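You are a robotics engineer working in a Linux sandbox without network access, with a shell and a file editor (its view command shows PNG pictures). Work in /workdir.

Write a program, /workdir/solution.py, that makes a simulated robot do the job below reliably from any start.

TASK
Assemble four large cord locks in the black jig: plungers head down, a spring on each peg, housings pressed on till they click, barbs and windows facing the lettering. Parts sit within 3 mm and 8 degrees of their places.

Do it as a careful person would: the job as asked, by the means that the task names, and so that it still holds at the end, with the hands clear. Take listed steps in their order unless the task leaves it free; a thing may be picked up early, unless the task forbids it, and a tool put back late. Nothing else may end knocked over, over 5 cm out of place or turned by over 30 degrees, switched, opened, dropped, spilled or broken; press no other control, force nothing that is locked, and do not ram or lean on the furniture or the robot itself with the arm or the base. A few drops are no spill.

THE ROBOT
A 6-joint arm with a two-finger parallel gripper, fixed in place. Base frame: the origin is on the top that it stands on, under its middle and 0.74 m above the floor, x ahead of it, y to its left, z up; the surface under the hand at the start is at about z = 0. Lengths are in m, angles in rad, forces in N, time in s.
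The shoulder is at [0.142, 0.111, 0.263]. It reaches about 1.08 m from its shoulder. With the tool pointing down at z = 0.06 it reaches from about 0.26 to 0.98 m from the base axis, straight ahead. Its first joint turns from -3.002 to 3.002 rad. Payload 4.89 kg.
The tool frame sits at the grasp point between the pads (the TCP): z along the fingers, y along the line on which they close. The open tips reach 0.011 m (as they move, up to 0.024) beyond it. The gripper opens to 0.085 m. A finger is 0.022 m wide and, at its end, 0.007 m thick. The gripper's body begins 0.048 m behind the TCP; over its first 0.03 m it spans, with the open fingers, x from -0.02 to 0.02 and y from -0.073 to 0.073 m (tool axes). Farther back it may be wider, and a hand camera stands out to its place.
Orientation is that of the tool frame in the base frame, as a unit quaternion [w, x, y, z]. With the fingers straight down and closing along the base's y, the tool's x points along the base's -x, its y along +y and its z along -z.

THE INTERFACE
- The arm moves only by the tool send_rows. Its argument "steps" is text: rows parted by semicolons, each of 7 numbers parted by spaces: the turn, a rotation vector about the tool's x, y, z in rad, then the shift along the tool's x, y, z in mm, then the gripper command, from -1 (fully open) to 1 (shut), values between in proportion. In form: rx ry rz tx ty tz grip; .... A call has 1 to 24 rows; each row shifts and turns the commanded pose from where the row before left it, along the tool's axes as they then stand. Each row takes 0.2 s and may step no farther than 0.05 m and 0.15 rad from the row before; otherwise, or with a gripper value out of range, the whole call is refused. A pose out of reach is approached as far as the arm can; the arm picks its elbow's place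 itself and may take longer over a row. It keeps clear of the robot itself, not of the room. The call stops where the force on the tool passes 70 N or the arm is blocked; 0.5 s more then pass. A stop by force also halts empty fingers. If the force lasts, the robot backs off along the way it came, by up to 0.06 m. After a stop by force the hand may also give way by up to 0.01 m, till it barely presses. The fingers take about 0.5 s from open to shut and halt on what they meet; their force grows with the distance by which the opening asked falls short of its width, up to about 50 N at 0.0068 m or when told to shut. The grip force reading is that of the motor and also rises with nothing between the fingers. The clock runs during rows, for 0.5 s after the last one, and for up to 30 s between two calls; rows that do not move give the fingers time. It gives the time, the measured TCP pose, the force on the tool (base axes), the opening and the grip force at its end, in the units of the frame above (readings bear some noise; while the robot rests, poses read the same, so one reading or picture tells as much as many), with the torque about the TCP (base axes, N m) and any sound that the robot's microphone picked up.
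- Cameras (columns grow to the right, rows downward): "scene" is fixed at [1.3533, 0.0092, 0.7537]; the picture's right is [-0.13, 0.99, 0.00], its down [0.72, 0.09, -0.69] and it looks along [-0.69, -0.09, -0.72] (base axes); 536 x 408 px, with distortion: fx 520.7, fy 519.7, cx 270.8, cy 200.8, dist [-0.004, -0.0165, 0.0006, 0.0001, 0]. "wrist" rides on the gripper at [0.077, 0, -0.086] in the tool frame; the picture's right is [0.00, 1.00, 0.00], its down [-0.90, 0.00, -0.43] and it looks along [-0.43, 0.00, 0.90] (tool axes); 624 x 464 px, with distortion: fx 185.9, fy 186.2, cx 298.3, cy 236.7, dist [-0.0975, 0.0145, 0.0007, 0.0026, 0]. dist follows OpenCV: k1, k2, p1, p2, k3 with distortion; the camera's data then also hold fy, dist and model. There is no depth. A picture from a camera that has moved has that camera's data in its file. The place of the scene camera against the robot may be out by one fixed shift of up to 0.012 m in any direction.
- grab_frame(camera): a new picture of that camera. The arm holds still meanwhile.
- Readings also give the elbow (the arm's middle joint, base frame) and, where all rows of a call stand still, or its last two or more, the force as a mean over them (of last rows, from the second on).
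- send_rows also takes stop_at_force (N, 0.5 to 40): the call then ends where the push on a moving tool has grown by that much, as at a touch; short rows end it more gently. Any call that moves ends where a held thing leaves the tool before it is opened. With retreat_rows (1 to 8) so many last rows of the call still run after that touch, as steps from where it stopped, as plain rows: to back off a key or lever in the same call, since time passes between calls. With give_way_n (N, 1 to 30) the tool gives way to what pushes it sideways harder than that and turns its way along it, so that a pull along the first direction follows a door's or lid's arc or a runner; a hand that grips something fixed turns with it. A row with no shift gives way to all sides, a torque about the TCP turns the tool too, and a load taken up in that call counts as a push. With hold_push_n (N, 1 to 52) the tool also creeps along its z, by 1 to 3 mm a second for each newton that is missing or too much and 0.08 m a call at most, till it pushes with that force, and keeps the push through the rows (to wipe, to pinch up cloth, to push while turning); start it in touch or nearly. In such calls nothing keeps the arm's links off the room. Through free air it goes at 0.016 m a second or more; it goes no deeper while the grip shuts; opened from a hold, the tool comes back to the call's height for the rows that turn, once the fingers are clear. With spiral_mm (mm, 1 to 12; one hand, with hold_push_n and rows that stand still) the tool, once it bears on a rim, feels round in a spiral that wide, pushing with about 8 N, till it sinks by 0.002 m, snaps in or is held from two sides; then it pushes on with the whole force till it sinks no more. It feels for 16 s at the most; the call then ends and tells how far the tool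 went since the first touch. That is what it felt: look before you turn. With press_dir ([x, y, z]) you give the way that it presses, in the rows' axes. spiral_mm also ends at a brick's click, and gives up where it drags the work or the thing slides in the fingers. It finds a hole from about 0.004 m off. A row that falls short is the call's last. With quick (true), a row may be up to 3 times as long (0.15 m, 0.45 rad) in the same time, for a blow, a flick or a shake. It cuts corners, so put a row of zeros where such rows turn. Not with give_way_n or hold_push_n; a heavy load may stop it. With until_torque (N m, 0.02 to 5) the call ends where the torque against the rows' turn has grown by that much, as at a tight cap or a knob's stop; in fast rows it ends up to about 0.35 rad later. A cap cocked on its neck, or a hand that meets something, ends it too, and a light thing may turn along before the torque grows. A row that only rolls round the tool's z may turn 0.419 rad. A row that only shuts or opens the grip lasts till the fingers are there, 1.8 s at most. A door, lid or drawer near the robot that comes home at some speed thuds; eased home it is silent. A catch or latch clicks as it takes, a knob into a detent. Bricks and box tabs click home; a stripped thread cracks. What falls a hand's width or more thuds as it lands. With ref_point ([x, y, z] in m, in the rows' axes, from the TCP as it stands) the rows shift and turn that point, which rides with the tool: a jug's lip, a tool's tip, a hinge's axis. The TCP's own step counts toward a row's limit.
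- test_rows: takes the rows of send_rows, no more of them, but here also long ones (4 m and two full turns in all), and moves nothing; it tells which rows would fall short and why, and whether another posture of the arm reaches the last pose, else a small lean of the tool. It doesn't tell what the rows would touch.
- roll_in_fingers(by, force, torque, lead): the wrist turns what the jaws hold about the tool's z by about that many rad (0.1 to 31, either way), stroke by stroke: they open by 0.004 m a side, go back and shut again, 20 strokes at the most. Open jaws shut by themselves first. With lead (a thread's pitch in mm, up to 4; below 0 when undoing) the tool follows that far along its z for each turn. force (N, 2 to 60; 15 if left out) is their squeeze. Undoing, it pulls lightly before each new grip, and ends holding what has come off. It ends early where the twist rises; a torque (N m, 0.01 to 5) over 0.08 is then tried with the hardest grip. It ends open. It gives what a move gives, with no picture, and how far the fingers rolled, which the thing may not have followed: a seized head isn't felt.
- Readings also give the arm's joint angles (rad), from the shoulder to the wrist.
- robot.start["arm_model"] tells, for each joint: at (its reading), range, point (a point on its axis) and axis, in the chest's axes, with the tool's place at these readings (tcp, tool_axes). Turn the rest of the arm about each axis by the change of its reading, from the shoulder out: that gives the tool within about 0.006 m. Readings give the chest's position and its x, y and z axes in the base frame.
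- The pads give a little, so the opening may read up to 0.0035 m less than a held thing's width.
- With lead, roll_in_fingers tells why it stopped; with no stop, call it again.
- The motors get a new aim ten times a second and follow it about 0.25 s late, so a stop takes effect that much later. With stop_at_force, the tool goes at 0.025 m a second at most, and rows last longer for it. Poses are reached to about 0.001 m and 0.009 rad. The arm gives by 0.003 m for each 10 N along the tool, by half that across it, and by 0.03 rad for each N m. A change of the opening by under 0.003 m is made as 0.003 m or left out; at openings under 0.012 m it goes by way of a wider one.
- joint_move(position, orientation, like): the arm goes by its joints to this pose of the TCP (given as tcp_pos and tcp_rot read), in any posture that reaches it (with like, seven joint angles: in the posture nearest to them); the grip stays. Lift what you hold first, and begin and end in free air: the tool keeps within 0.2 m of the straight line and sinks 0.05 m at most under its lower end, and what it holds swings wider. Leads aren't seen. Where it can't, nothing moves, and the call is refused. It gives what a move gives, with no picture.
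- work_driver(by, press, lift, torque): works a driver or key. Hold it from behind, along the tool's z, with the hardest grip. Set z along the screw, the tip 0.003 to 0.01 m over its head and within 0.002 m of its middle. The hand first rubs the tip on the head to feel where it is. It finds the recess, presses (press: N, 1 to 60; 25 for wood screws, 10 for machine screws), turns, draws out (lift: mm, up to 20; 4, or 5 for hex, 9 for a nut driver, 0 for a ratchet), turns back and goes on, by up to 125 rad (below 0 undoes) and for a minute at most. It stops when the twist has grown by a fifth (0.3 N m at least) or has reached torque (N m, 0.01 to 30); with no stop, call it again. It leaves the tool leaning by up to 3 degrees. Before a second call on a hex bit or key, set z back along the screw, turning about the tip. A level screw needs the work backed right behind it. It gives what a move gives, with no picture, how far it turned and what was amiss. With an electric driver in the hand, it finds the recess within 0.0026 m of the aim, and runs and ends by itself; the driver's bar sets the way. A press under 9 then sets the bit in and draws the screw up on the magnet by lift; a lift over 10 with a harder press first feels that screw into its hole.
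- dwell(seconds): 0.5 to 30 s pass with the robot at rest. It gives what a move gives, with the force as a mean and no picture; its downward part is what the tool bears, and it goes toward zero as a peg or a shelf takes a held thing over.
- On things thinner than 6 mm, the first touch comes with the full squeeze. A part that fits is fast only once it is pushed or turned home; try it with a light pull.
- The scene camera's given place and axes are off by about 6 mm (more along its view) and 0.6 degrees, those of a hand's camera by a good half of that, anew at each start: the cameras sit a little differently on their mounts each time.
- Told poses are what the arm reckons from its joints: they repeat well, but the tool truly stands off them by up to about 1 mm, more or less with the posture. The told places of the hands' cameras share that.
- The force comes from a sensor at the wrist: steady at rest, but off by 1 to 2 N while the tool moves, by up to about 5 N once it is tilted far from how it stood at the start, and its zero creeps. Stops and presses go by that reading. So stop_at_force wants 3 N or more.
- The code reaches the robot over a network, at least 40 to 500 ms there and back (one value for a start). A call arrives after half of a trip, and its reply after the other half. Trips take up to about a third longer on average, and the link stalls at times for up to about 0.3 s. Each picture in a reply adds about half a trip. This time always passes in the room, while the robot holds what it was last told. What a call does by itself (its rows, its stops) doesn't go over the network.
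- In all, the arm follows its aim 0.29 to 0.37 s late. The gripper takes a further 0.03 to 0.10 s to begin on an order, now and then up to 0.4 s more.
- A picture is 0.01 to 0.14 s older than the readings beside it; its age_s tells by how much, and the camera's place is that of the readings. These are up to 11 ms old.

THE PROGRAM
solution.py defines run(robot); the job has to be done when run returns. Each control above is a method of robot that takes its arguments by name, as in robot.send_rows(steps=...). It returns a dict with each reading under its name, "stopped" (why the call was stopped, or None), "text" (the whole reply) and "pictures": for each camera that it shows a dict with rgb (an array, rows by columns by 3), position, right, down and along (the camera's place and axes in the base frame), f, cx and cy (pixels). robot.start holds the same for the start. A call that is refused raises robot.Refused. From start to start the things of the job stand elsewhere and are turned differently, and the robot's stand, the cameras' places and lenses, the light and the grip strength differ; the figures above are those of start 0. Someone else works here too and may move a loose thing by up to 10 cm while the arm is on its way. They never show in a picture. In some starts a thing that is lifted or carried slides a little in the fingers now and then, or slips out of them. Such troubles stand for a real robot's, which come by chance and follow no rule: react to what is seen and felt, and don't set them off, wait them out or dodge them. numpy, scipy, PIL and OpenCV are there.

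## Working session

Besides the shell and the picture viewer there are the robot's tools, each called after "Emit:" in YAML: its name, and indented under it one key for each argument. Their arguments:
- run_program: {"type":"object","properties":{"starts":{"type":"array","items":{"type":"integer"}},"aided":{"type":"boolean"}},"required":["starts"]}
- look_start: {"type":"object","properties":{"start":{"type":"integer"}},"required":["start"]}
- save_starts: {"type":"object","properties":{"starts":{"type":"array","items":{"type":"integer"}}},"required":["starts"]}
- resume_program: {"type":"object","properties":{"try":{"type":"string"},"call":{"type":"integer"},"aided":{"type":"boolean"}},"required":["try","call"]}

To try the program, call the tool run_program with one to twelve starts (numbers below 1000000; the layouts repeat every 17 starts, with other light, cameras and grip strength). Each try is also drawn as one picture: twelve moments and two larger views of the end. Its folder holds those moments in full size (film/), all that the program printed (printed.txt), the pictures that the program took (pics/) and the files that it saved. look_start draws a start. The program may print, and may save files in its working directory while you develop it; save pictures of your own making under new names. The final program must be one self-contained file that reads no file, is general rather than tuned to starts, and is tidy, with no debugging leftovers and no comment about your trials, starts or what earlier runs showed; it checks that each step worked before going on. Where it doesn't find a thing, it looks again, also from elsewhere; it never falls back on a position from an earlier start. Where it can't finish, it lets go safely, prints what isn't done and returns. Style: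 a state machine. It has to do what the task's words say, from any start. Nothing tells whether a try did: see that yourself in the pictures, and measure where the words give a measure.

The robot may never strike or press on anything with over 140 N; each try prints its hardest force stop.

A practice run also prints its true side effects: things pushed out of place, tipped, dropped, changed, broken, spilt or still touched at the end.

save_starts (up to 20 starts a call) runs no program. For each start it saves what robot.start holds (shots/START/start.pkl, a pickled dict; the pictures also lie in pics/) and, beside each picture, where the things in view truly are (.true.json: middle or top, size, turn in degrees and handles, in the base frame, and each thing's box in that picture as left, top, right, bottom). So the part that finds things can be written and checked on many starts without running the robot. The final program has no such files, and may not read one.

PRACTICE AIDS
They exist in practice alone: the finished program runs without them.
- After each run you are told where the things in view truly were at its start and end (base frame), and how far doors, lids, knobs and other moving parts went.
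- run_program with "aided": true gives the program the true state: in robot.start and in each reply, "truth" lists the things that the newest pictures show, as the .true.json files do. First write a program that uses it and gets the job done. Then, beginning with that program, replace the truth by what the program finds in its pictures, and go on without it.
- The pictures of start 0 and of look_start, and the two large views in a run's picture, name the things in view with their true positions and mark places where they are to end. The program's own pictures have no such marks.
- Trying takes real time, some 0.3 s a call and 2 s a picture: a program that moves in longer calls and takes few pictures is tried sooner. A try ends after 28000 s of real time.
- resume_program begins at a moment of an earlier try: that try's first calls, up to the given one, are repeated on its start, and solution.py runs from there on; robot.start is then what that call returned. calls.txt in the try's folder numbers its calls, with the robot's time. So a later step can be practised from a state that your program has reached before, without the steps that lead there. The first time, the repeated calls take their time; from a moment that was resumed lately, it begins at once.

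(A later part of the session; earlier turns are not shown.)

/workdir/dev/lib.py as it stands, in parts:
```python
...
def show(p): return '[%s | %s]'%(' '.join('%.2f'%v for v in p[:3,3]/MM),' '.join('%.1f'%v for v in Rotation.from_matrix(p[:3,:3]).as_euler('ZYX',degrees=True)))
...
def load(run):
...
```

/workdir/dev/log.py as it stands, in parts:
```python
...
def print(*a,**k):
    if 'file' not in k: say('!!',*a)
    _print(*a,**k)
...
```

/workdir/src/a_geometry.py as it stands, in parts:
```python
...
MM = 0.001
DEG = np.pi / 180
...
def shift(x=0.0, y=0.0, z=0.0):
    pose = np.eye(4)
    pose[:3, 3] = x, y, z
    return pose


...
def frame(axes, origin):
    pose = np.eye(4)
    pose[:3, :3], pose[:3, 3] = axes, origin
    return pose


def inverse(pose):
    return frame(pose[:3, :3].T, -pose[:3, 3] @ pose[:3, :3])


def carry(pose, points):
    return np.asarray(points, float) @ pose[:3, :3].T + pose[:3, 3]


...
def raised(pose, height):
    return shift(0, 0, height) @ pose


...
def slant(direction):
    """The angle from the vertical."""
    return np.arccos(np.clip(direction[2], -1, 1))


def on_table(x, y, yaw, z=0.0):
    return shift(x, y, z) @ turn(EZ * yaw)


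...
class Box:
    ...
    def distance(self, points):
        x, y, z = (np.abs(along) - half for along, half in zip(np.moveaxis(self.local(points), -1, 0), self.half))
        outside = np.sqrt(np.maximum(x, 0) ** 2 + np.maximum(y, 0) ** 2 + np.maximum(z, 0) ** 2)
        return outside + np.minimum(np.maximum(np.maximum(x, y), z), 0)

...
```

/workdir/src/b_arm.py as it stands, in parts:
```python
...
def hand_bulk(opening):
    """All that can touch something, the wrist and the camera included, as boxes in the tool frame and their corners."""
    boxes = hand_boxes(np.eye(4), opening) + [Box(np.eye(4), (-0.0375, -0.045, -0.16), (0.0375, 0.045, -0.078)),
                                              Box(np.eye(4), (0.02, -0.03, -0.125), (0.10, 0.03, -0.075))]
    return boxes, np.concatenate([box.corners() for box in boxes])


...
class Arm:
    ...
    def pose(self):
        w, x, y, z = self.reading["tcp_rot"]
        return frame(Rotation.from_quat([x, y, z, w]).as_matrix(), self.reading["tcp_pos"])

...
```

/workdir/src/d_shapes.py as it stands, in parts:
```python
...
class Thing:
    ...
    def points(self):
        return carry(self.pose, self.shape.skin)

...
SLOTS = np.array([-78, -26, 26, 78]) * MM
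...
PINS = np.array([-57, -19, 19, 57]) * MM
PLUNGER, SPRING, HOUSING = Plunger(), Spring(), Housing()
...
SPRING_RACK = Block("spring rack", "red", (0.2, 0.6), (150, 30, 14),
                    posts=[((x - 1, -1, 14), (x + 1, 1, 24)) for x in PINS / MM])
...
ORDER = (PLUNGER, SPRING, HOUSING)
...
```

```bash
cd /workdir && grep -B6 -A1 'NEW.*rack' runs/043_start76/log.txt | cut -c1-170 | head -60; sed -n '/ 805 1759 RESULT/,$p' runs/043_start76/log.txt | grep -v 'lifted\|carried' | cut -c1-150
```

```text
 805 1759 RESULT 20 planned up False tilt 0 camz 0.00 is False
 805 1759 pick w4.3 o16.3 tilt 55 camz 0.82 held [-6.9 -0.0 26.9 | -180.0 -35.0 -180.0] under 0.4
 811 1777    feel left 2.7 under 0.2 xy [ 0.26 -0.02] F [ 0.3 -1.6  3.2] 
 818 1791    feel left 5.3 under 1.4 xy [0.21 0.1 ] F [-1.2  0.7  0.3] 
 828 1806 insp spring [623.4 110.9 9.0 | -91.6 0.0 0.0] 0.53 lead 0.0 gr 0 no truth
 828 1806 RESULT 21 planned up True tilt 35 camz -0.57 is True
 828 1806 pick w4.3 o16.3 tilt 35 camz -0.57 held [-6.3 0.0 26.3 | 0.0 35.0 180.0] under 0.8
 834 1826    feel left 2.6 under 0.1 xy [ 0.35 -0.4 ] F [-0.9  2.1  1.3] 
 840 1844    feel left 5.5 under 0.4 xy [-0.12 -0.08] F [-0.1  3.   2.7] 
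 853 1870 insp spring [643.2 68.8 2.2 | 90.6 90.0 0.0] 0.78 lead 0.0 gr 0 true [643  69   2] y1 t90 d[-0.2  0.2 -0.2]
 853 1870 pick w4.3 o16.3 tilt 0 camz 0.00 held [5.0 0.0 23.0 | 0.0 -90.0 0.0] under 1.0
 859 1889    feel left 2.8 under 0.3 xy [ 0.09 -0.08] F [-0.5  0.2  0.8] 
 867 1904    feel left 6.0 under 0.8 xy [ 0.08 -0.32] F [-0.8  0.4  0.6] 
 879 1929 insp spring [643.3 85.5 2.2 | 160.5 90.0 0.0] 0.76 lead 0.0 gr 0 true [643  86   2] y-110 t90 d[-0.3  0.5 -0.2]
 879 1929 RESULT 22 planned up False tilt 0 camz 0.00 is False
 879 1929 pick w4.3 o16.3 tilt 0 camz 0.00 held [5.0 0.0 23.0 | 0.0 -90.0 0.0] under 1.0
 885 1948    feel left 2.8 under 0.3 xy [0.06 0.05] F [-0.8  0.2  0.7] 
 893 1966    feel left 6.3 under 1.1 xy [ 0.14 -0.  ] F [-0.7  0.2  0.8] 
 905 1991 insp spring [645.4 90.8 2.2 | 160.8 90.0 0.0] 0.76 lead 0.0 gr 0 true [645  91   2] y71 t90 d[-0.4  0.2 -0.2]
 905 1991 RESULT 23 planned up False tilt 0 camz 0.00 is False
 905 1991 !! [(False, False), (True, True), (False, False), (True, True), (False, False), (True, True), (False, False), (False, False), (True, True), 
```

```bash
cd /workdir && cat > /tmp/a.py <<'E'
import pickle,numpy as np
d=pickle.load(open('runs/043_start76/data.pkl','rb')); last=None
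for x in d['shots']:
    for t in x['truth'] or []:
        if t['name']=='spring rack':
            if last is None or np.linalg.norm(np.subtract(t['centre'],last))>.0009: print(x['call'],x['name'],t['centre'],t['yaw'], 'prev seen',prev if last else '')
            last=t['centre']; prev=x['call']
E
python /tmp/a.py; sed -n '50,66p' runs/043_start76/calls.txt | cut -c1-220
```

```text
2 find_jig0 [0.572, -0.017, 0.011] 178.0 prev seen 
57 hand_lifted [0.573, -0.017, 0.011] 178.0 prev seen 47
204 hand_lifted [0.575, -0.022, 0.011] 176.0 prev seen 195
441 hand_carried [0.585, -0.03, 0.011] 178.0 prev seen 409
50 109.2 s send_rows
51 110.7 s send_rows
52 112.1 s send_rows
53 116.4 s send_rows
54 118.0 s send_rows
55 119.1 s send_rows
56 120.4 s send_rows
57 120.4 s grab_frame
58 126.0 s send_rows
59 128.6 s send_rows
60 128.6 s grab_frame
61 132.3 s send_rows
62 134.7 s send_rows
63 135.8 s send_rows
64 136.9 s send_rows
65 138.0 s send_rows
66 139.3 s send_rows
```

```bash
cd /workdir && cat > /tmp/a.py <<'E'
exec(open('dev/lib.py').read())
d=pickle.load(open('runs/043_start76/data.pkl','rb'))
def tool(x):
    w,a,b,c=x['read']['tcp_rot']; return frame(Rotation.from_quat([a,b,c,w]).as_matrix(),x['read']['tcp_pos'])
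rack=None; names='palm padL linkL bigL padR linkR bigR wrist camera'.split()
for x in d['shots']:
    if x['name'] in('hand_lifted','hand_carried'):
        t=raised(tool(x),-.02 if x['name']=='hand_lifted' else -.035)
        c=(0.5727,-0.018,178) if x['call']<=204 else (.5757,-.023,176) if x['call']<=441 else (.5857,-.031,178)
        R=Thing(SPRING_RACK,on_table(c[0],c[1],c[2]*DEG)); S=[Thing(SPRING,R.pose@shift(p,0,.023)) for p in PINS[1:]]
        cloud=np.concatenate([R.points()]+[s.points() for s in S])
        boxes,_=hand_bulk(.0163); loc=carry(inverse(t),cloud)
        dist=[b.distance(loc).min() for b in boxes]; k=int(np.argmin(dist))
        if dist[k]<.025 and x['call']>60: print(x['call'],x['name'],show(t),'tilt %.0f camz %.2f'%(slant(-t[:3,2])/DEG,t[2,0]),names[k],'%.1f'%(dist[k]/MM),loc[np.argmin(boxes[k].distance(loc))]/MM, cloud[np.argmin(boxes[k].distance(loc))]/MM)
E
python /tmp/a.py
```

```text
95 hand_carried [633.70 23.30 15.90 | 109.9 12.0 180.0] tilt 12 camz -0.21 linkR 5.7 [-18.1  -25.93  11.92] [616.2   -4.51   8.  ]
117 hand_carried [647.80 37.70 18.80 | 150.2 25.2 -179.7] tilt 25 camz -0.43 bigR 12.9 [ 22.33 -60.73  -4.92] [598.21  -3.88  14.  ]
119 hand_carried [601.90 -3.10 22.60 | 90.1 12.3 -179.9] tilt 12 camz -0.21 padR -3.5 [  3.9  -11.66  20.25] [590.21  -3.6    2.  ]
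121 hand_carried [594.90 -2.30 18.70 | 60.2 24.9 -179.7] tilt 25 camz -0.42 linkL -5.9 [ 2.49 17.09  3.93] [609.99 -10.3   14.  ]
130 hand_lifted [602.70 69.50 26.10 | -91.8 35.0 -180.0] tilt 35 camz -0.57 camera 18.9 [ 70.82   7.01 -56.14] [592.87 -20.44  31.5 ]
133 hand_carried [601.90 51.90 22.50 | 90.2 -55.0 180.0] tilt 55 camz 0.82 bigR 11.2 [-31.21 -49.58 -60.3 ] [552.53 -15.56  31.5 ]
142 hand_carried [602.00 136.50 37.20 | -90.1 38.0 -179.9] tilt 38 camz -0.62 camera 24.3 [124.31  11.22 -90.07] [590.51 -16.88  31.5 ]
148 hand_carried [602.50 0.70 37.40 | 90.1 38.2 179.9] tilt 38 camz -0.62 padR -3.4 [ -6.15 -11.54  20.61] [591.  -16.9  25. ]
169 hand_carried [654.50 -18.10 14.70 | 109.7 12.1 179.8] tilt 12 camz -0.21 linkR -5.8 [ -3.38 -17.32   1.37] [639.41 -27.33  14.  ]
172 hand_carried [559.80 46.00 36.70 | 20.2 38.1 -179.7] tilt 38 camz -0.62 bigL 21.2 [10.61 70.55 -2.06] [592.99 -16.97  31.5 ]
183 hand_carried [602.00 68.90 26.90 | 179.7 35.1 179.9] tilt 35 camz -0.57 bigR 22.8 [ 28.24 -72.13  -4.16] [576.22  -3.11  14.  ]
191 hand_carried [630.40 -22.60 18.70 | 120.2 24.8 179.8] tilt 25 camz -0.42 linkR -5.9 [  2.67 -17.04   3.9 ] [615.29 -30.49  14.  ]
193 hand_carried [623.40 -24.70 22.70 | 90.1 12.0 179.9] tilt 12 camz -0.21 padL -3.5 [-6.4  11.66 20.51] [635.14 -35.19   4.  ]
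195 hand_carried [615.50 -22.50 18.60 | 60.0 24.9 180.0] tilt 25 camz -0.42 linkL -5.9 [ 3.99 17.    3.22] [631.35 -29.05  14.  ]
244 hand_carried [654.90 23.60 16.60 | 109.9 12.3 -179.8] tilt 12 camz -0.21 linkR 13.6 [-25.8  -28.46  12.49] [637.6  -12.29  10.  ]
266 hand_carried [669.60 36.80 18.60 | 150.2 24.8 180.0] tilt 25 camz -0.42 bigR 16.7 [ 18.08 -65.46  -3.34] [621.64 -11.18  14.  ]
268 hand_carried [623.50 -2.60 22.90 | 90.0 12.5 179.8] tilt 13 camz -0.22 padR -3.3 [ -5.77 -11.87  10.36] [611.66 -10.48  14.  ]
270 hand_carried [616.00 -1.80 18.20 | 60.3 25.1 179.8] tilt 25 camz -0.42 linkL -5.4 [ 0.07 16.73  4.67] [629.62 -11.73  14.  ]
296 hand_carried [642.60 1.10 37.00 | 89.0 38.1 -179.8] tilt 38 camz -0.62 padR 2.1 [  3.97 -14.64  26.16] [627.62 -11.59  14.  ]
349 hand_carried [627.70 19.40 16.80 | 79.9 12.0 179.8] tilt 12 camz -0.21 linkL 13.3 [-26.38  25.17  12.69] [647.57 -12.99  10.  ]
370 hand_carried [651.60 19.70 18.80 | 120.3 24.9 -179.5] tilt 25 camz -0.42 linkR 6.5 [-17.66 -26.45  13.72] [639.59 -12.43  14.  ]
372 hand_carried [644.30 17.70 22.80 | 90.3 12.2 -180.0] tilt 12 camz -0.21 padR 13.5 [-24.15 -16.83  26.5 ] [627.62 -11.59   2.  ]
374 hand_carried [636.80 19.40 18.50 | 59.8 25.0 179.9] tilt 25 camz -0.42 linkL 6.7 [-18.57  25.56  13.69] [647.57 -12.99  14.  ]
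395 hand_carried [583.30 -3.10 16.30 | 91.5 12.1 -179.8] tilt 12 camz -0.21 linkR -5.5 [ -3.15 -17.62   3.1 ] [565.77  -7.27  14.  ]
409 hand_carried [560.00 69.20 27.30 | 179.7 35.1 179.6] tilt 35 camz -0.57 bigR 24.5 [ 28.77 -74.32  -4.51] [533.85  -5.04  14.  ]
417 hand_carried [587.60 -23.40 19.10 | 119.9 24.9 180.0] tilt 25 camz -0.42 linkR -5.9 [  6.6  -17.06   2.55] [570.36 -27.64  14.  ]
419 hand_carried [581.00 -24.40 22.60 | 90.0 12.0 180.0] tilt 12 camz -0.21 linkL -4.3 [ 0.25 15.47 -4.55] [596.47 -23.21  27.  ]
421 hand_carried [574.20 -22.70 18.80 | 60.0 25.0 -179.8] tilt 25 camz -0.42 linkL -6.0 [ 6.22 17.16 -8.68] [593.73 -23.26  24.  ]
443 hand_carried [545.80 13.20 12.20 | 94.8 0.0 180.0] tilt 0 camz 0.00 linkR 11.6 [-25.04 -24.71  -1.8 ] [523.26 -13.81  14.  ]
445 hand_carried [539.80 -1.50 27.10 | 64.9 25.0 -180.0] tilt 25 camz -0.42 padL -3.1 [-4.77 11.27 16.67] [545.18 -16.58  14.  ]
638 hand_carried [650.70 109.20 36.70 | -114.3 38.1 -180.0] tilt 38 camz -0.62 camera 17.5 [117.55 -16.44 -85.48] [605.99 -29.97  31.5 ]
641 hand_carried [677.90 -27.60 16.20 | 125.7 12.2 -179.9] tilt 12 camz -0.21 linkR -5.8 [  6.3  -16.9    0.92] [660.69 -32.62  14.  ]
643 hand_carried [594.90 -14.20 36.80 | 65.9 38.1 180.0] tilt 38 camz -0.62 padR -1.8 [ 9.11 -9.98 21.83] [583.23 -15.9   14.  ]
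655 hand_carried [603.50 61.80 27.30 | -160.2 35.0 -179.9] tilt 35 camz -0.57 camera 23.6 [ 99.62 -39.51 -53.41] [511.27 -13.39  14.  ]
663 hand_carried [661.40 -14.30 18.30 | 139.9 25.0 179.7] tilt 25 camz -0.42 linkR -6.0 [  3.53 -17.17   3.02] [648.91 -26.2   14.  ]
665 hand_carried [654.80 -18.50 22.80 | 110.0 12.1 179.8] tilt 12 camz -0.21 linkR -5.7 [ -7.8  -16.93   2.43] [641.7  -31.95  22.  ]
667 hand_carried [597.90 3.30 18.80 | 49.9 25.1 -179.9] tilt 25 camz -0.42 padL -3.0 [-7.78 12.18 19.96] [597.22 -16.39   4.  ]
759 hand_lifted [666.10 111.70 26.00 | -91.8 34.7 179.6] tilt 35 camz -0.57 camera 17.6 [114.04   1.22 -64.4 ] [661.18 -18.63  14.  ]
802 hand_carried [655.20 2.70 15.90 | 110.1 12.1 179.9] tilt 12 camz -0.21 linkR -1.0 [-12.27 -22.1    8.64] [639.19 -17.86  10.  ]
826 hand_carried [623.00 17.80 22.70 | 89.9 11.9 179.9] tilt 12 camz -0.21 padR 18.8 [-29.54 -15.78  27.37] [607.21 -16.74   2.  ]
828 hand_carried [615.70 19.20 18.00 | 60.4 24.8 -179.7] tilt 25 camz -0.42 linkL 10.9 [-22.1   28.15  14.49] [627.2  -17.44  14.  ]
853 hand_carried [645.60 1.50 36.90 | 91.5 38.1 179.7] tilt 38 camz -0.62 padR 5.4 [ -0.57 -15.07  29.47] [631.2  -17.58  14.  ]
```

```bash
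cd /workdir && cat > /tmp/a.py <<'E'
exec(open('dev/lib.py').read())
d=pickle.load(open('runs/043_start76/data.pkl','rb'))
def tool(x):
    w,a,b,c=x['read']['tcp_rot']; return frame(Rotation.from_quat([a,b,c,w]).as_matrix(),x['read']['tcp_pos'])
names='palm padL linkL bigL padR linkR bigR wrist camera'.split()
for x in d['shots']:
    if 183<=x['call']<=222 or 409<=x['call']<=445:
        t=tool(x)
        if 'held' in x: t=raised(t,-.02 if x['name']=='hand_lifted' else -.035)
        c=(0.5727,-0.018,178) if x['call']<=204 else (.5757,-.023,176)
        R=Thing(SPRING_RACK,on_table(c[0],c[1],c[2]*DEG)); S=[Thing(SPRING,R.pose@shift(p,0,.023)) for p in PINS[1:]]
        cloud=np.concatenate([R.points()]+[s.points() for s in S])
        boxes,_=hand_bulk(.0163 if 'held' in x else .085); loc=carry(inverse(t),cloud)
        dist=[b.distance(loc).min() for b in boxes]; k=int(np.argmin(dist))
        print(x['call'],x['name'] if 'held' in x else 'view',show(t),names[k],'%.1f'%(dist[k]/MM),loc[np.argmin(boxes[k].distance(loc))]/MM, cloud[np.argmin(boxes[k].distance(loc))]/MM,[t['centre'] for t in x['truth'] if t['name']=='spring rack'])
E
python /tmp/a.py
```

```text
183 hand_carried [602.00 68.90 26.90 | 179.7 35.1 179.9] bigR 22.8 [ 28.24 -72.13  -4.16] [576.22  -3.11  14.  ] [[0.573, -0.017, 0.011]]
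191 view [630.40 -22.60 53.70 | 120.2 24.8 179.8] padR 20.4 [ 28.61 -32.24  11.14] [591.88 -20.41  31.5 ] [[0.573, -0.017, 0.011]]
193 view [623.40 -24.70 57.70 | 90.1 12.0 179.9] padR 15.7 [ 12.72 -33.45  23.99] [589.99 -17.36  31.5 ] [[0.573, -0.017, 0.011]]
195 view [615.50 -22.50 53.60 | 60.0 24.9 180.0] padR 20.0 [-12.95 -55.13  30.38] [555.49 -16.16  31.5 ] [[0.573, -0.017, 0.011]]
204 hand_lifted [623.00 48.60 26.00 | -91.6 35.0 -179.9] bigL 30.2 [ 50.24  55.3  -20.59] [566.23  -2.76  14.  ] [[0.575, -0.022, 0.011]]
207 hand_carried [605.90 115.30 22.30 | 102.9 -55.0 179.8] wrist 30.4 [ -67.89  -42.45 -113.21] [593.54 -22.51  31.5 ] [[0.575, -0.022, 0.011]]
216 view [587.20 198.00 71.90 | -77.5 38.3 180.0] camera 95.2 [192.62  52.1  -78.28] [579.74  -8.25  14.  ] [[0.575, -0.022, 0.011]]
219 view [693.00 151.80 51.30 | -167.5 11.7 179.9] bigR 111.9 [  82.03 -152.29   20.84] [651.56 -13.27  14.  ] [[0.575, -0.022, 0.011]]
222 view [616.70 65.90 71.70 | 102.2 38.0 179.8] padR 72.4 [-31.7  -75.69  75.49] [558.11 -20.03  31.5 ] [[0.575, -0.022, 0.011]]
409 hand_carried [560.00 69.20 27.30 | 179.7 35.1 179.6] bigR 24.5 [ 28.77 -74.32  -4.51] [533.85  -5.04  14.  ] [[0.575, -0.022, 0.011]]
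417 view [587.60 -23.40 54.10 | 119.9 24.9 180.0] padR 19.8 [ 24.14 -27.9   13.68] [555.39 -23.32  31.5 ] []
419 view [581.00 -24.40 57.60 | 90.0 12.0 180.0] padR 16.9 [ 11.79 -60.34  24.18] [520.66 -17.91  31.5 ] []
421 view [574.20 -22.70 53.80 | 60.0 25.0 -179.8] padR 18.5 [-10.89 -49.34  29.81] [520.2  -17.38  31.5 ] []
441 view [606.40 95.60 72.10 | -175.3 38.2 179.8] bigR 67.4 [  42.73 -116.73   17.61] [593.54 -22.51  31.5 ] [[0.585, -0.03, 0.011]]
443 view [545.80 13.20 47.20 | 94.8 0.0 180.0] padR 21.2 [-27.96 -30.52  15.7 ] [517.72 -17.2   31.5 ] [[0.585, -0.03, 0.011]]
445 view [539.80 -1.50 62.10 | 64.9 25.0 -180.0] padL 17.6 [15.77 57.31 26.37] [593.01 -22.97  31.5 ] [[0.585, -0.03, 0.011]]
```

```bash
cd /workdir && cat > /tmp/a.py <<'E'
exec(open('dev/lib.py').read())
def tool(x):
    w,a,b,c=x['read']['tcp_rot']; return frame(Rotation.from_quat([a,b,c,w]).as_matrix(),x['read']['tcp_pos'])
def sweep(t,cloud,end):
    loc=carry(inverse(t),cloud)
    return [min(b.distance(loc).min() for b in hand_bulk(o)[0])/MM for o in np.linspace(.085,end,8)]
d=pickle.load(open('runs/043_start76/data.pkl','rb'))
for x in d['shots']:
    if x['call'] in(195,421):
        c=(0.5727,-0.018,178) if x['call']<=204 else (.5757,-.023,176)
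        R=Thing(SPRING_RACK,on_table(c[0],c[1],c[2]*DEG)); S=[Thing(SPRING,R.pose@shift(p,0,.023)) for p in PINS[1:]]
        print('043',x['call'],np.array(sweep(tool(x),np.concatenate([R.points()]+[s.points() for s in S]),.0163)))
del d
d=pickle.load(open('runs/042_start113/data.pkl','rb')); jig=d['jig']
for k in range(4):
  cloud=np.concatenate([Thing(s,jig@shift(SLOTS[k],0,s.seat_height)).points() for s in ORDER[:2]])
  for x in d['shots']:
    if x['call'] in(438,491,559,590): print('113 lock',k,x['call'],np.array(sweep(tool(x),cloud,.0163 if x['call']!=438 else .03)))
E
python /tmp/a.py
```

```text
043 195 [19.99 15.54 10.01  4.78  1.22  0.17  0.48  5.27]
043 421 [18.51 15.52 13.41  9.16  5.49  0.75 -0.78 -0.91]
113 lock 0 438 [78.2 78.2 78.2 78.2 78.2 78.2 78.2 78.2]
113 lock 0 491 [79.37 79.37 79.37 79.37 79.37 79.37 79.37 79.37]
113 lock 0 559 [48.76 51.26 51.53 51.48 51.93 53.14 54.51 56.06]
113 lock 0 590 [97.64 97.64 97.64 97.64 97.64 97.64 97.64 97.64]
113 lock 1 438 [50.65 50.65 50.65 50.65 50.65 50.65 50.65 50.65]
113 lock 1 491 [52.23 52.23 52.23 52.23 52.23 52.23 52.23 52.23]
113 lock 1 559 [20.94 19.97 20.94 23.26 26.48 27.01 26.29 25.93]
113 lock 1 590 [60.64 60.64 60.64 60.64 60.64 60.64 60.64 60.64]
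113 lock 2 438 [54.5 54.5 54.5 54.5 54.5 54.5 54.5 54.5]
113 lock 2 491 [55.87 55.87 55.87 55.87 55.87 55.87 55.87 55.87]
113 lock 2 559 [37.38 34.57 32.45 30.6  28.62 26.03 23.91 22.67]
113 lock 2 590 [45.78 45.78 45.78 45.78 45.78 45.78 45.78 45.78]
113 lock 3 438 [56.98 56.13 55.55 55.11 54.82 54.6  54.5  54.41]
113 lock 3 491 [56.9  55.81 55.16 54.69 54.38 54.25 54.14 54.07]
113 lock 3 559 [26.9  26.66 26.66 26.69 27.35 26.99 26.42 26.04]
113 lock 3 590 [52.85 52.85 52.85 52.85 52.85 52.85 52.85 52.85]
```

```bash
cd /workdir
cp -r src /tmp/src_042; grep -n 'checked\|fitted' src/f_scene.py src/f_springs.py src/e_fit.py src/c_view.py; cat src/f_springs.py; sed -n '/^def find_parts/,/^def [a-z_]*(/p' src/f_scene.py
```

```text
src/f_scene.py:200:    def fitted(self, shape, pose, leaning):
src/f_scene.py:208:        return [self.fitted(shape, pose, leaning) for shape in (PLUNGER, HOUSING)
src/f_scene.py:213:    """For each cell, how much the views agree on something white above it that is not a checked lock."""
src/f_scene.py:221:    for part in bench.checked:
src/f_scene.py:235:        patches = [WhitePatch(spot + EZ * (ground + 0.012), ground, views, bench.boxes(), found + bench.checked)
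src/f_scene.py:239:        things += [patch.fitted(part.shape, part.pose, part.off_level() > 2 * MM) for patch in patches[:1] for part in bench.loose
src/f_scene.py:250:            if not any(part.shape is thing.shape and apart(part.place, thing.place) < 5 * MM for part in bench.fitted)
src/f_springs.py:70:    known = bench.fitted + [part for part in bench.loose if (bench.on_pin(part) if part.shape is SPRING else part.merit > LIKELY)]
class SteelPatch:
    """What the views show of thin grey things around a point, each on a small screen across its line of sight."""

    def __init__(self, centre, views, boxes):
        self.centre, self.screens = centre, []
        views = sorted((view for view in views if np.isfinite(view.look_up("steel", centre[None], boxes)[0])),
                       key=lambda view: np.linalg.norm(view.eye - centre))
        for view in views[:4]:
            sight = unit(centre - view.eye)
            across = unit(np.cross(sight, EX))
            axes = np.array([across, np.cross(sight, across)])
            pixel = np.linalg.norm(centre - view.eye) / view.focal[0]
            window = lattice((-0.024,) * 2, (0.024,) * 2, max(0.7 * pixel, 0.6 * MM)).reshape(-1, 2)
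            steel = view.look_up("steel", centre + window @ axes)
            known = np.isfinite(steel)
            self.screens.append((view.eye, axes, window[known], steel[known], pixel + 0.3 * MM))

    def compare(self, place, axis):
        """For each screen: what it shows, what such a spring would cover, and the distance from its axis."""
        radius, _, half_length = SPRING.half
        for eye, axes, window, steel, blur in self.screens:
            rays = place + np.outer((-1, 1), half_length * axis) - eye
            a, b = rays @ axes.T * np.linalg.norm(self.centre - eye) / (rays @ unit(self.centre - eye))[:, None]
            reach = max(np.linalg.norm(b - a) / 2 - radius * (1 - abs(axis @ unit(place - eye))), 0.0)
            offset, along = window - (a + b) / 2, unit(b - a)
            distance = np.linalg.norm(offset - np.clip(offset @ along, -reach, reach)[:, None] * along, axis=1)
            yield steel, ramp(radius - distance, -blur, blur), distance

    def merit(self, place, axis):
        shares = [np.minimum(steel, cover)[distance < 8 * MM].sum() / (np.maximum(steel, cover)[distance < 8 * MM].sum() + 1)
                  for steel, cover, distance in self.compare(place, axis)]
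        return (np.mean(shares) + min(shares)) / 2

    def refine(self, place, axis, free):
        """Moves the spring onto the pictures; of its three shifts and three turns, only the free ones change."""
        def placed(values):
            step = np.zeros(6)
            step[free] = values - 10
            return place + step[:3] * MM, turn(step[3:] * 0.1)[:3, :3] @ axis

        def residuals(values):
            return np.concatenate([cover - steel for steel, cover, _ in self.compare(*placed(values))])

        return placed(least_squares(residuals, np.full(len(free), 10.0), method="lm", diff_step=0.005, max_nfev=70).x)

    def level_fit(self, guesses, height, floors):
        """The best of the guesses, refined, and set on a floor if it is near one."""
        place, axis = max(guesses, key=lambda guess: self.merit(*guess))
        turns = [] if axis[2] else [5]
        place, axis = self.refine(place, axis, [0, 1, 2] + turns)
        level = min(np.add(floors, height), key=lambda level: abs(level - place[2]))
        return self.refine(np.r_[place[:2], level], axis, [0, 1] + turns) if abs(level - place[2]) < 3 * MM else (place, axis)

    def best_spring(self, floors):
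        """The spring that explains the patch best: standing, lying or, if that is clearly better, leaning."""
        standing = [(self.centre - EZ * drop * MM, EZ) for drop in (0, 3, 6, 9)]
        lying = [(self.centre + axis * slide * MM, axis) for yaw in np.arange(0, 180, 15) * DEG
                 for axis in [turn(EZ * yaw)[:3, 0]] for slide in (-5, 0, 5)]
        fits = [self.level_fit(standing, SPRING.half[2], floors), self.level_fit(lying, SPRING.half[0], floors)]
        rated = [(self.merit(*fit), *fit) for fit in fits]
        for place, axis in [self.refine(*fit, list(range(6))) for fit in fits]:
            if 0.1 < abs(axis[2]) < 0.96:
                rated.append((self.merit(place, axis) - 0.06, place, axis * np.sign(axis[2])))
        merit, place, axis = max(rated, key=lambda entry: entry[0])
        return Thing(SPRING, on_table(*place[:2], np.arctan2(axis[1], axis[0]), place[2]) @ turn(EY * slant(axis)), merit=merit)


def steel_map(plan, views, bench):
    """For each cell, how much the views agree on something thin and grey above it, and at what height."""
    known = bench.fitted + [part for part in bench.loose if (bench.on_pin(part) if part.shape is SPRING else part.merit > LIKELY)]
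    for view in views:
        view.mark_steel([box for part in known for box in part.boxes()])
    floor, boxes = bench.floor(plan), bench.boxes()
    heights = np.array([floor + height for height in np.array([2, 8, 15]) * MM])
    levels = []
    for height in heights:
        least, mean = np.nan_to_num(mosaic(views, "steel", plan.at(height[..., None]), boxes))
        levels.append(cv2.GaussianBlur(least * 0.7 + mean * 0.3, (0, 0), 1.3 * MM / plan.pitch))
    steel = np.max(levels, 0) * bench.open_table(plan, 0.0)
    return steel, np.take_along_axis(heights, np.argmax(levels, 0)[None], 0)[0]


def find_springs(plan, views, bench, count, fixtures=0.0):
    """The likeliest springs that are off their pins, at most so many. Fixtures is a steel map of what to overlook."""
    steel, heights = steel_map(plan, views, bench)
    steel -= fixtures
    found = []
    for _ in range(count):
        cell = np.unravel_index(steel.argmax(), steel.shape)
        if steel[cell] < 0.25:
            break
        steel[apart(plan.points, plan.points[cell]) < 11 * MM] = 0
        patch = SteelPatch(plan.points[cell] + EZ * heights[cell], views, bench.boxes())
        if len(patch.screens) > 1:
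            found.append(patch.best_spring(bench.floors_near(patch.centre, 6 * MM)))
    found.sort(key=lambda spring: -spring.merit)
    return [spring for index, spring in enumerate(found) if spring.merit > 0.25 and -2 * MM < spring.place[2] < 0.05
            and not bench.on_pin(spring) and all(apart(spring.place, other.place) > 8 * MM for other in found[:index])]


def pin_is_bare(place, views):
    """Whether the views lack the pale column that a spring at this place would raise above its pin."""
    contrasts = []
    for view in views:
        sight = place - view.eye
        if unit(sight)[2] > -0.95 and np.linalg.norm(sight) < 0.36:
            across = np.outer((-5.5, -1, 0, 1, 5.5), unit(np.cross(sight, EZ)))
            white = view.look_up("white", place + (np.linspace(4.5, 8, 5)[:, None, None] * EZ + across) * MM).mean(0)
            contrasts += [white[1:4].mean() - white[[0, 4]].max()] if np.isfinite(white).all() else []
    return bool(contrasts) and np.median(contrasts) < 0.3


def find_parts(plan, views, bench, thorough):
    """The white parts that lie loose on the plan. Leaning poses are tried beside known things or, if thorough, anywhere."""
    white, found = white_map(plan, views, bench), []
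    for _ in range(24):
        cell = np.unravel_index(white.argmax(), white.shape)
        if white[cell] < 0.2:
            break
        spot = plan.points[cell]
        white[apart(plan.points, spot) < 14 * MM] = 0
        patches = [WhitePatch(spot + EZ * (ground + 0.012), ground, views, bench.boxes(), found + bench.checked)
                   for ground in bench.floors_near(spot, 0.0)]
        patches = [patch for patch in patches if patch.views]
        things = [thing for patch in patches for thing in patch.fits(leaning=False)]
        things += [patch.fitted(part.shape, part.pose, part.off_level() > 2 * MM) for patch in patches[:1] for part in bench.loose
                   if part.shape is not SPRING and apart(part.place, spot) < 14 * MM]
        props = bench.blocks + [part for part in found + bench.loose if part.merit > LIKELY]
        propped = any(apart(prop.points(), spot).min() < 22 * MM for prop in props)
        if (thorough or propped) and all(thing.merit < 0.78 for thing in things):
            things += [thing for patch in patches for thing in patch.fits(leaning=True)]
        thing = max(things, key=lambda thing: thing.merit, default=None)
        if thing and thing.merit > 0.35:
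            found.append(thing)
            white[plan.footprint(thing.points(), 9 * MM)] = 0
    return [thing for thing in found
            if not any(part.shape is thing.shape and apart(part.place, thing.place) < 5 * MM for part in bench.fitted)
            and not any(thing.merit < min(other.merit, LIKELY) and apart(other.place, thing.place) < 14 * MM for other in found)]
```

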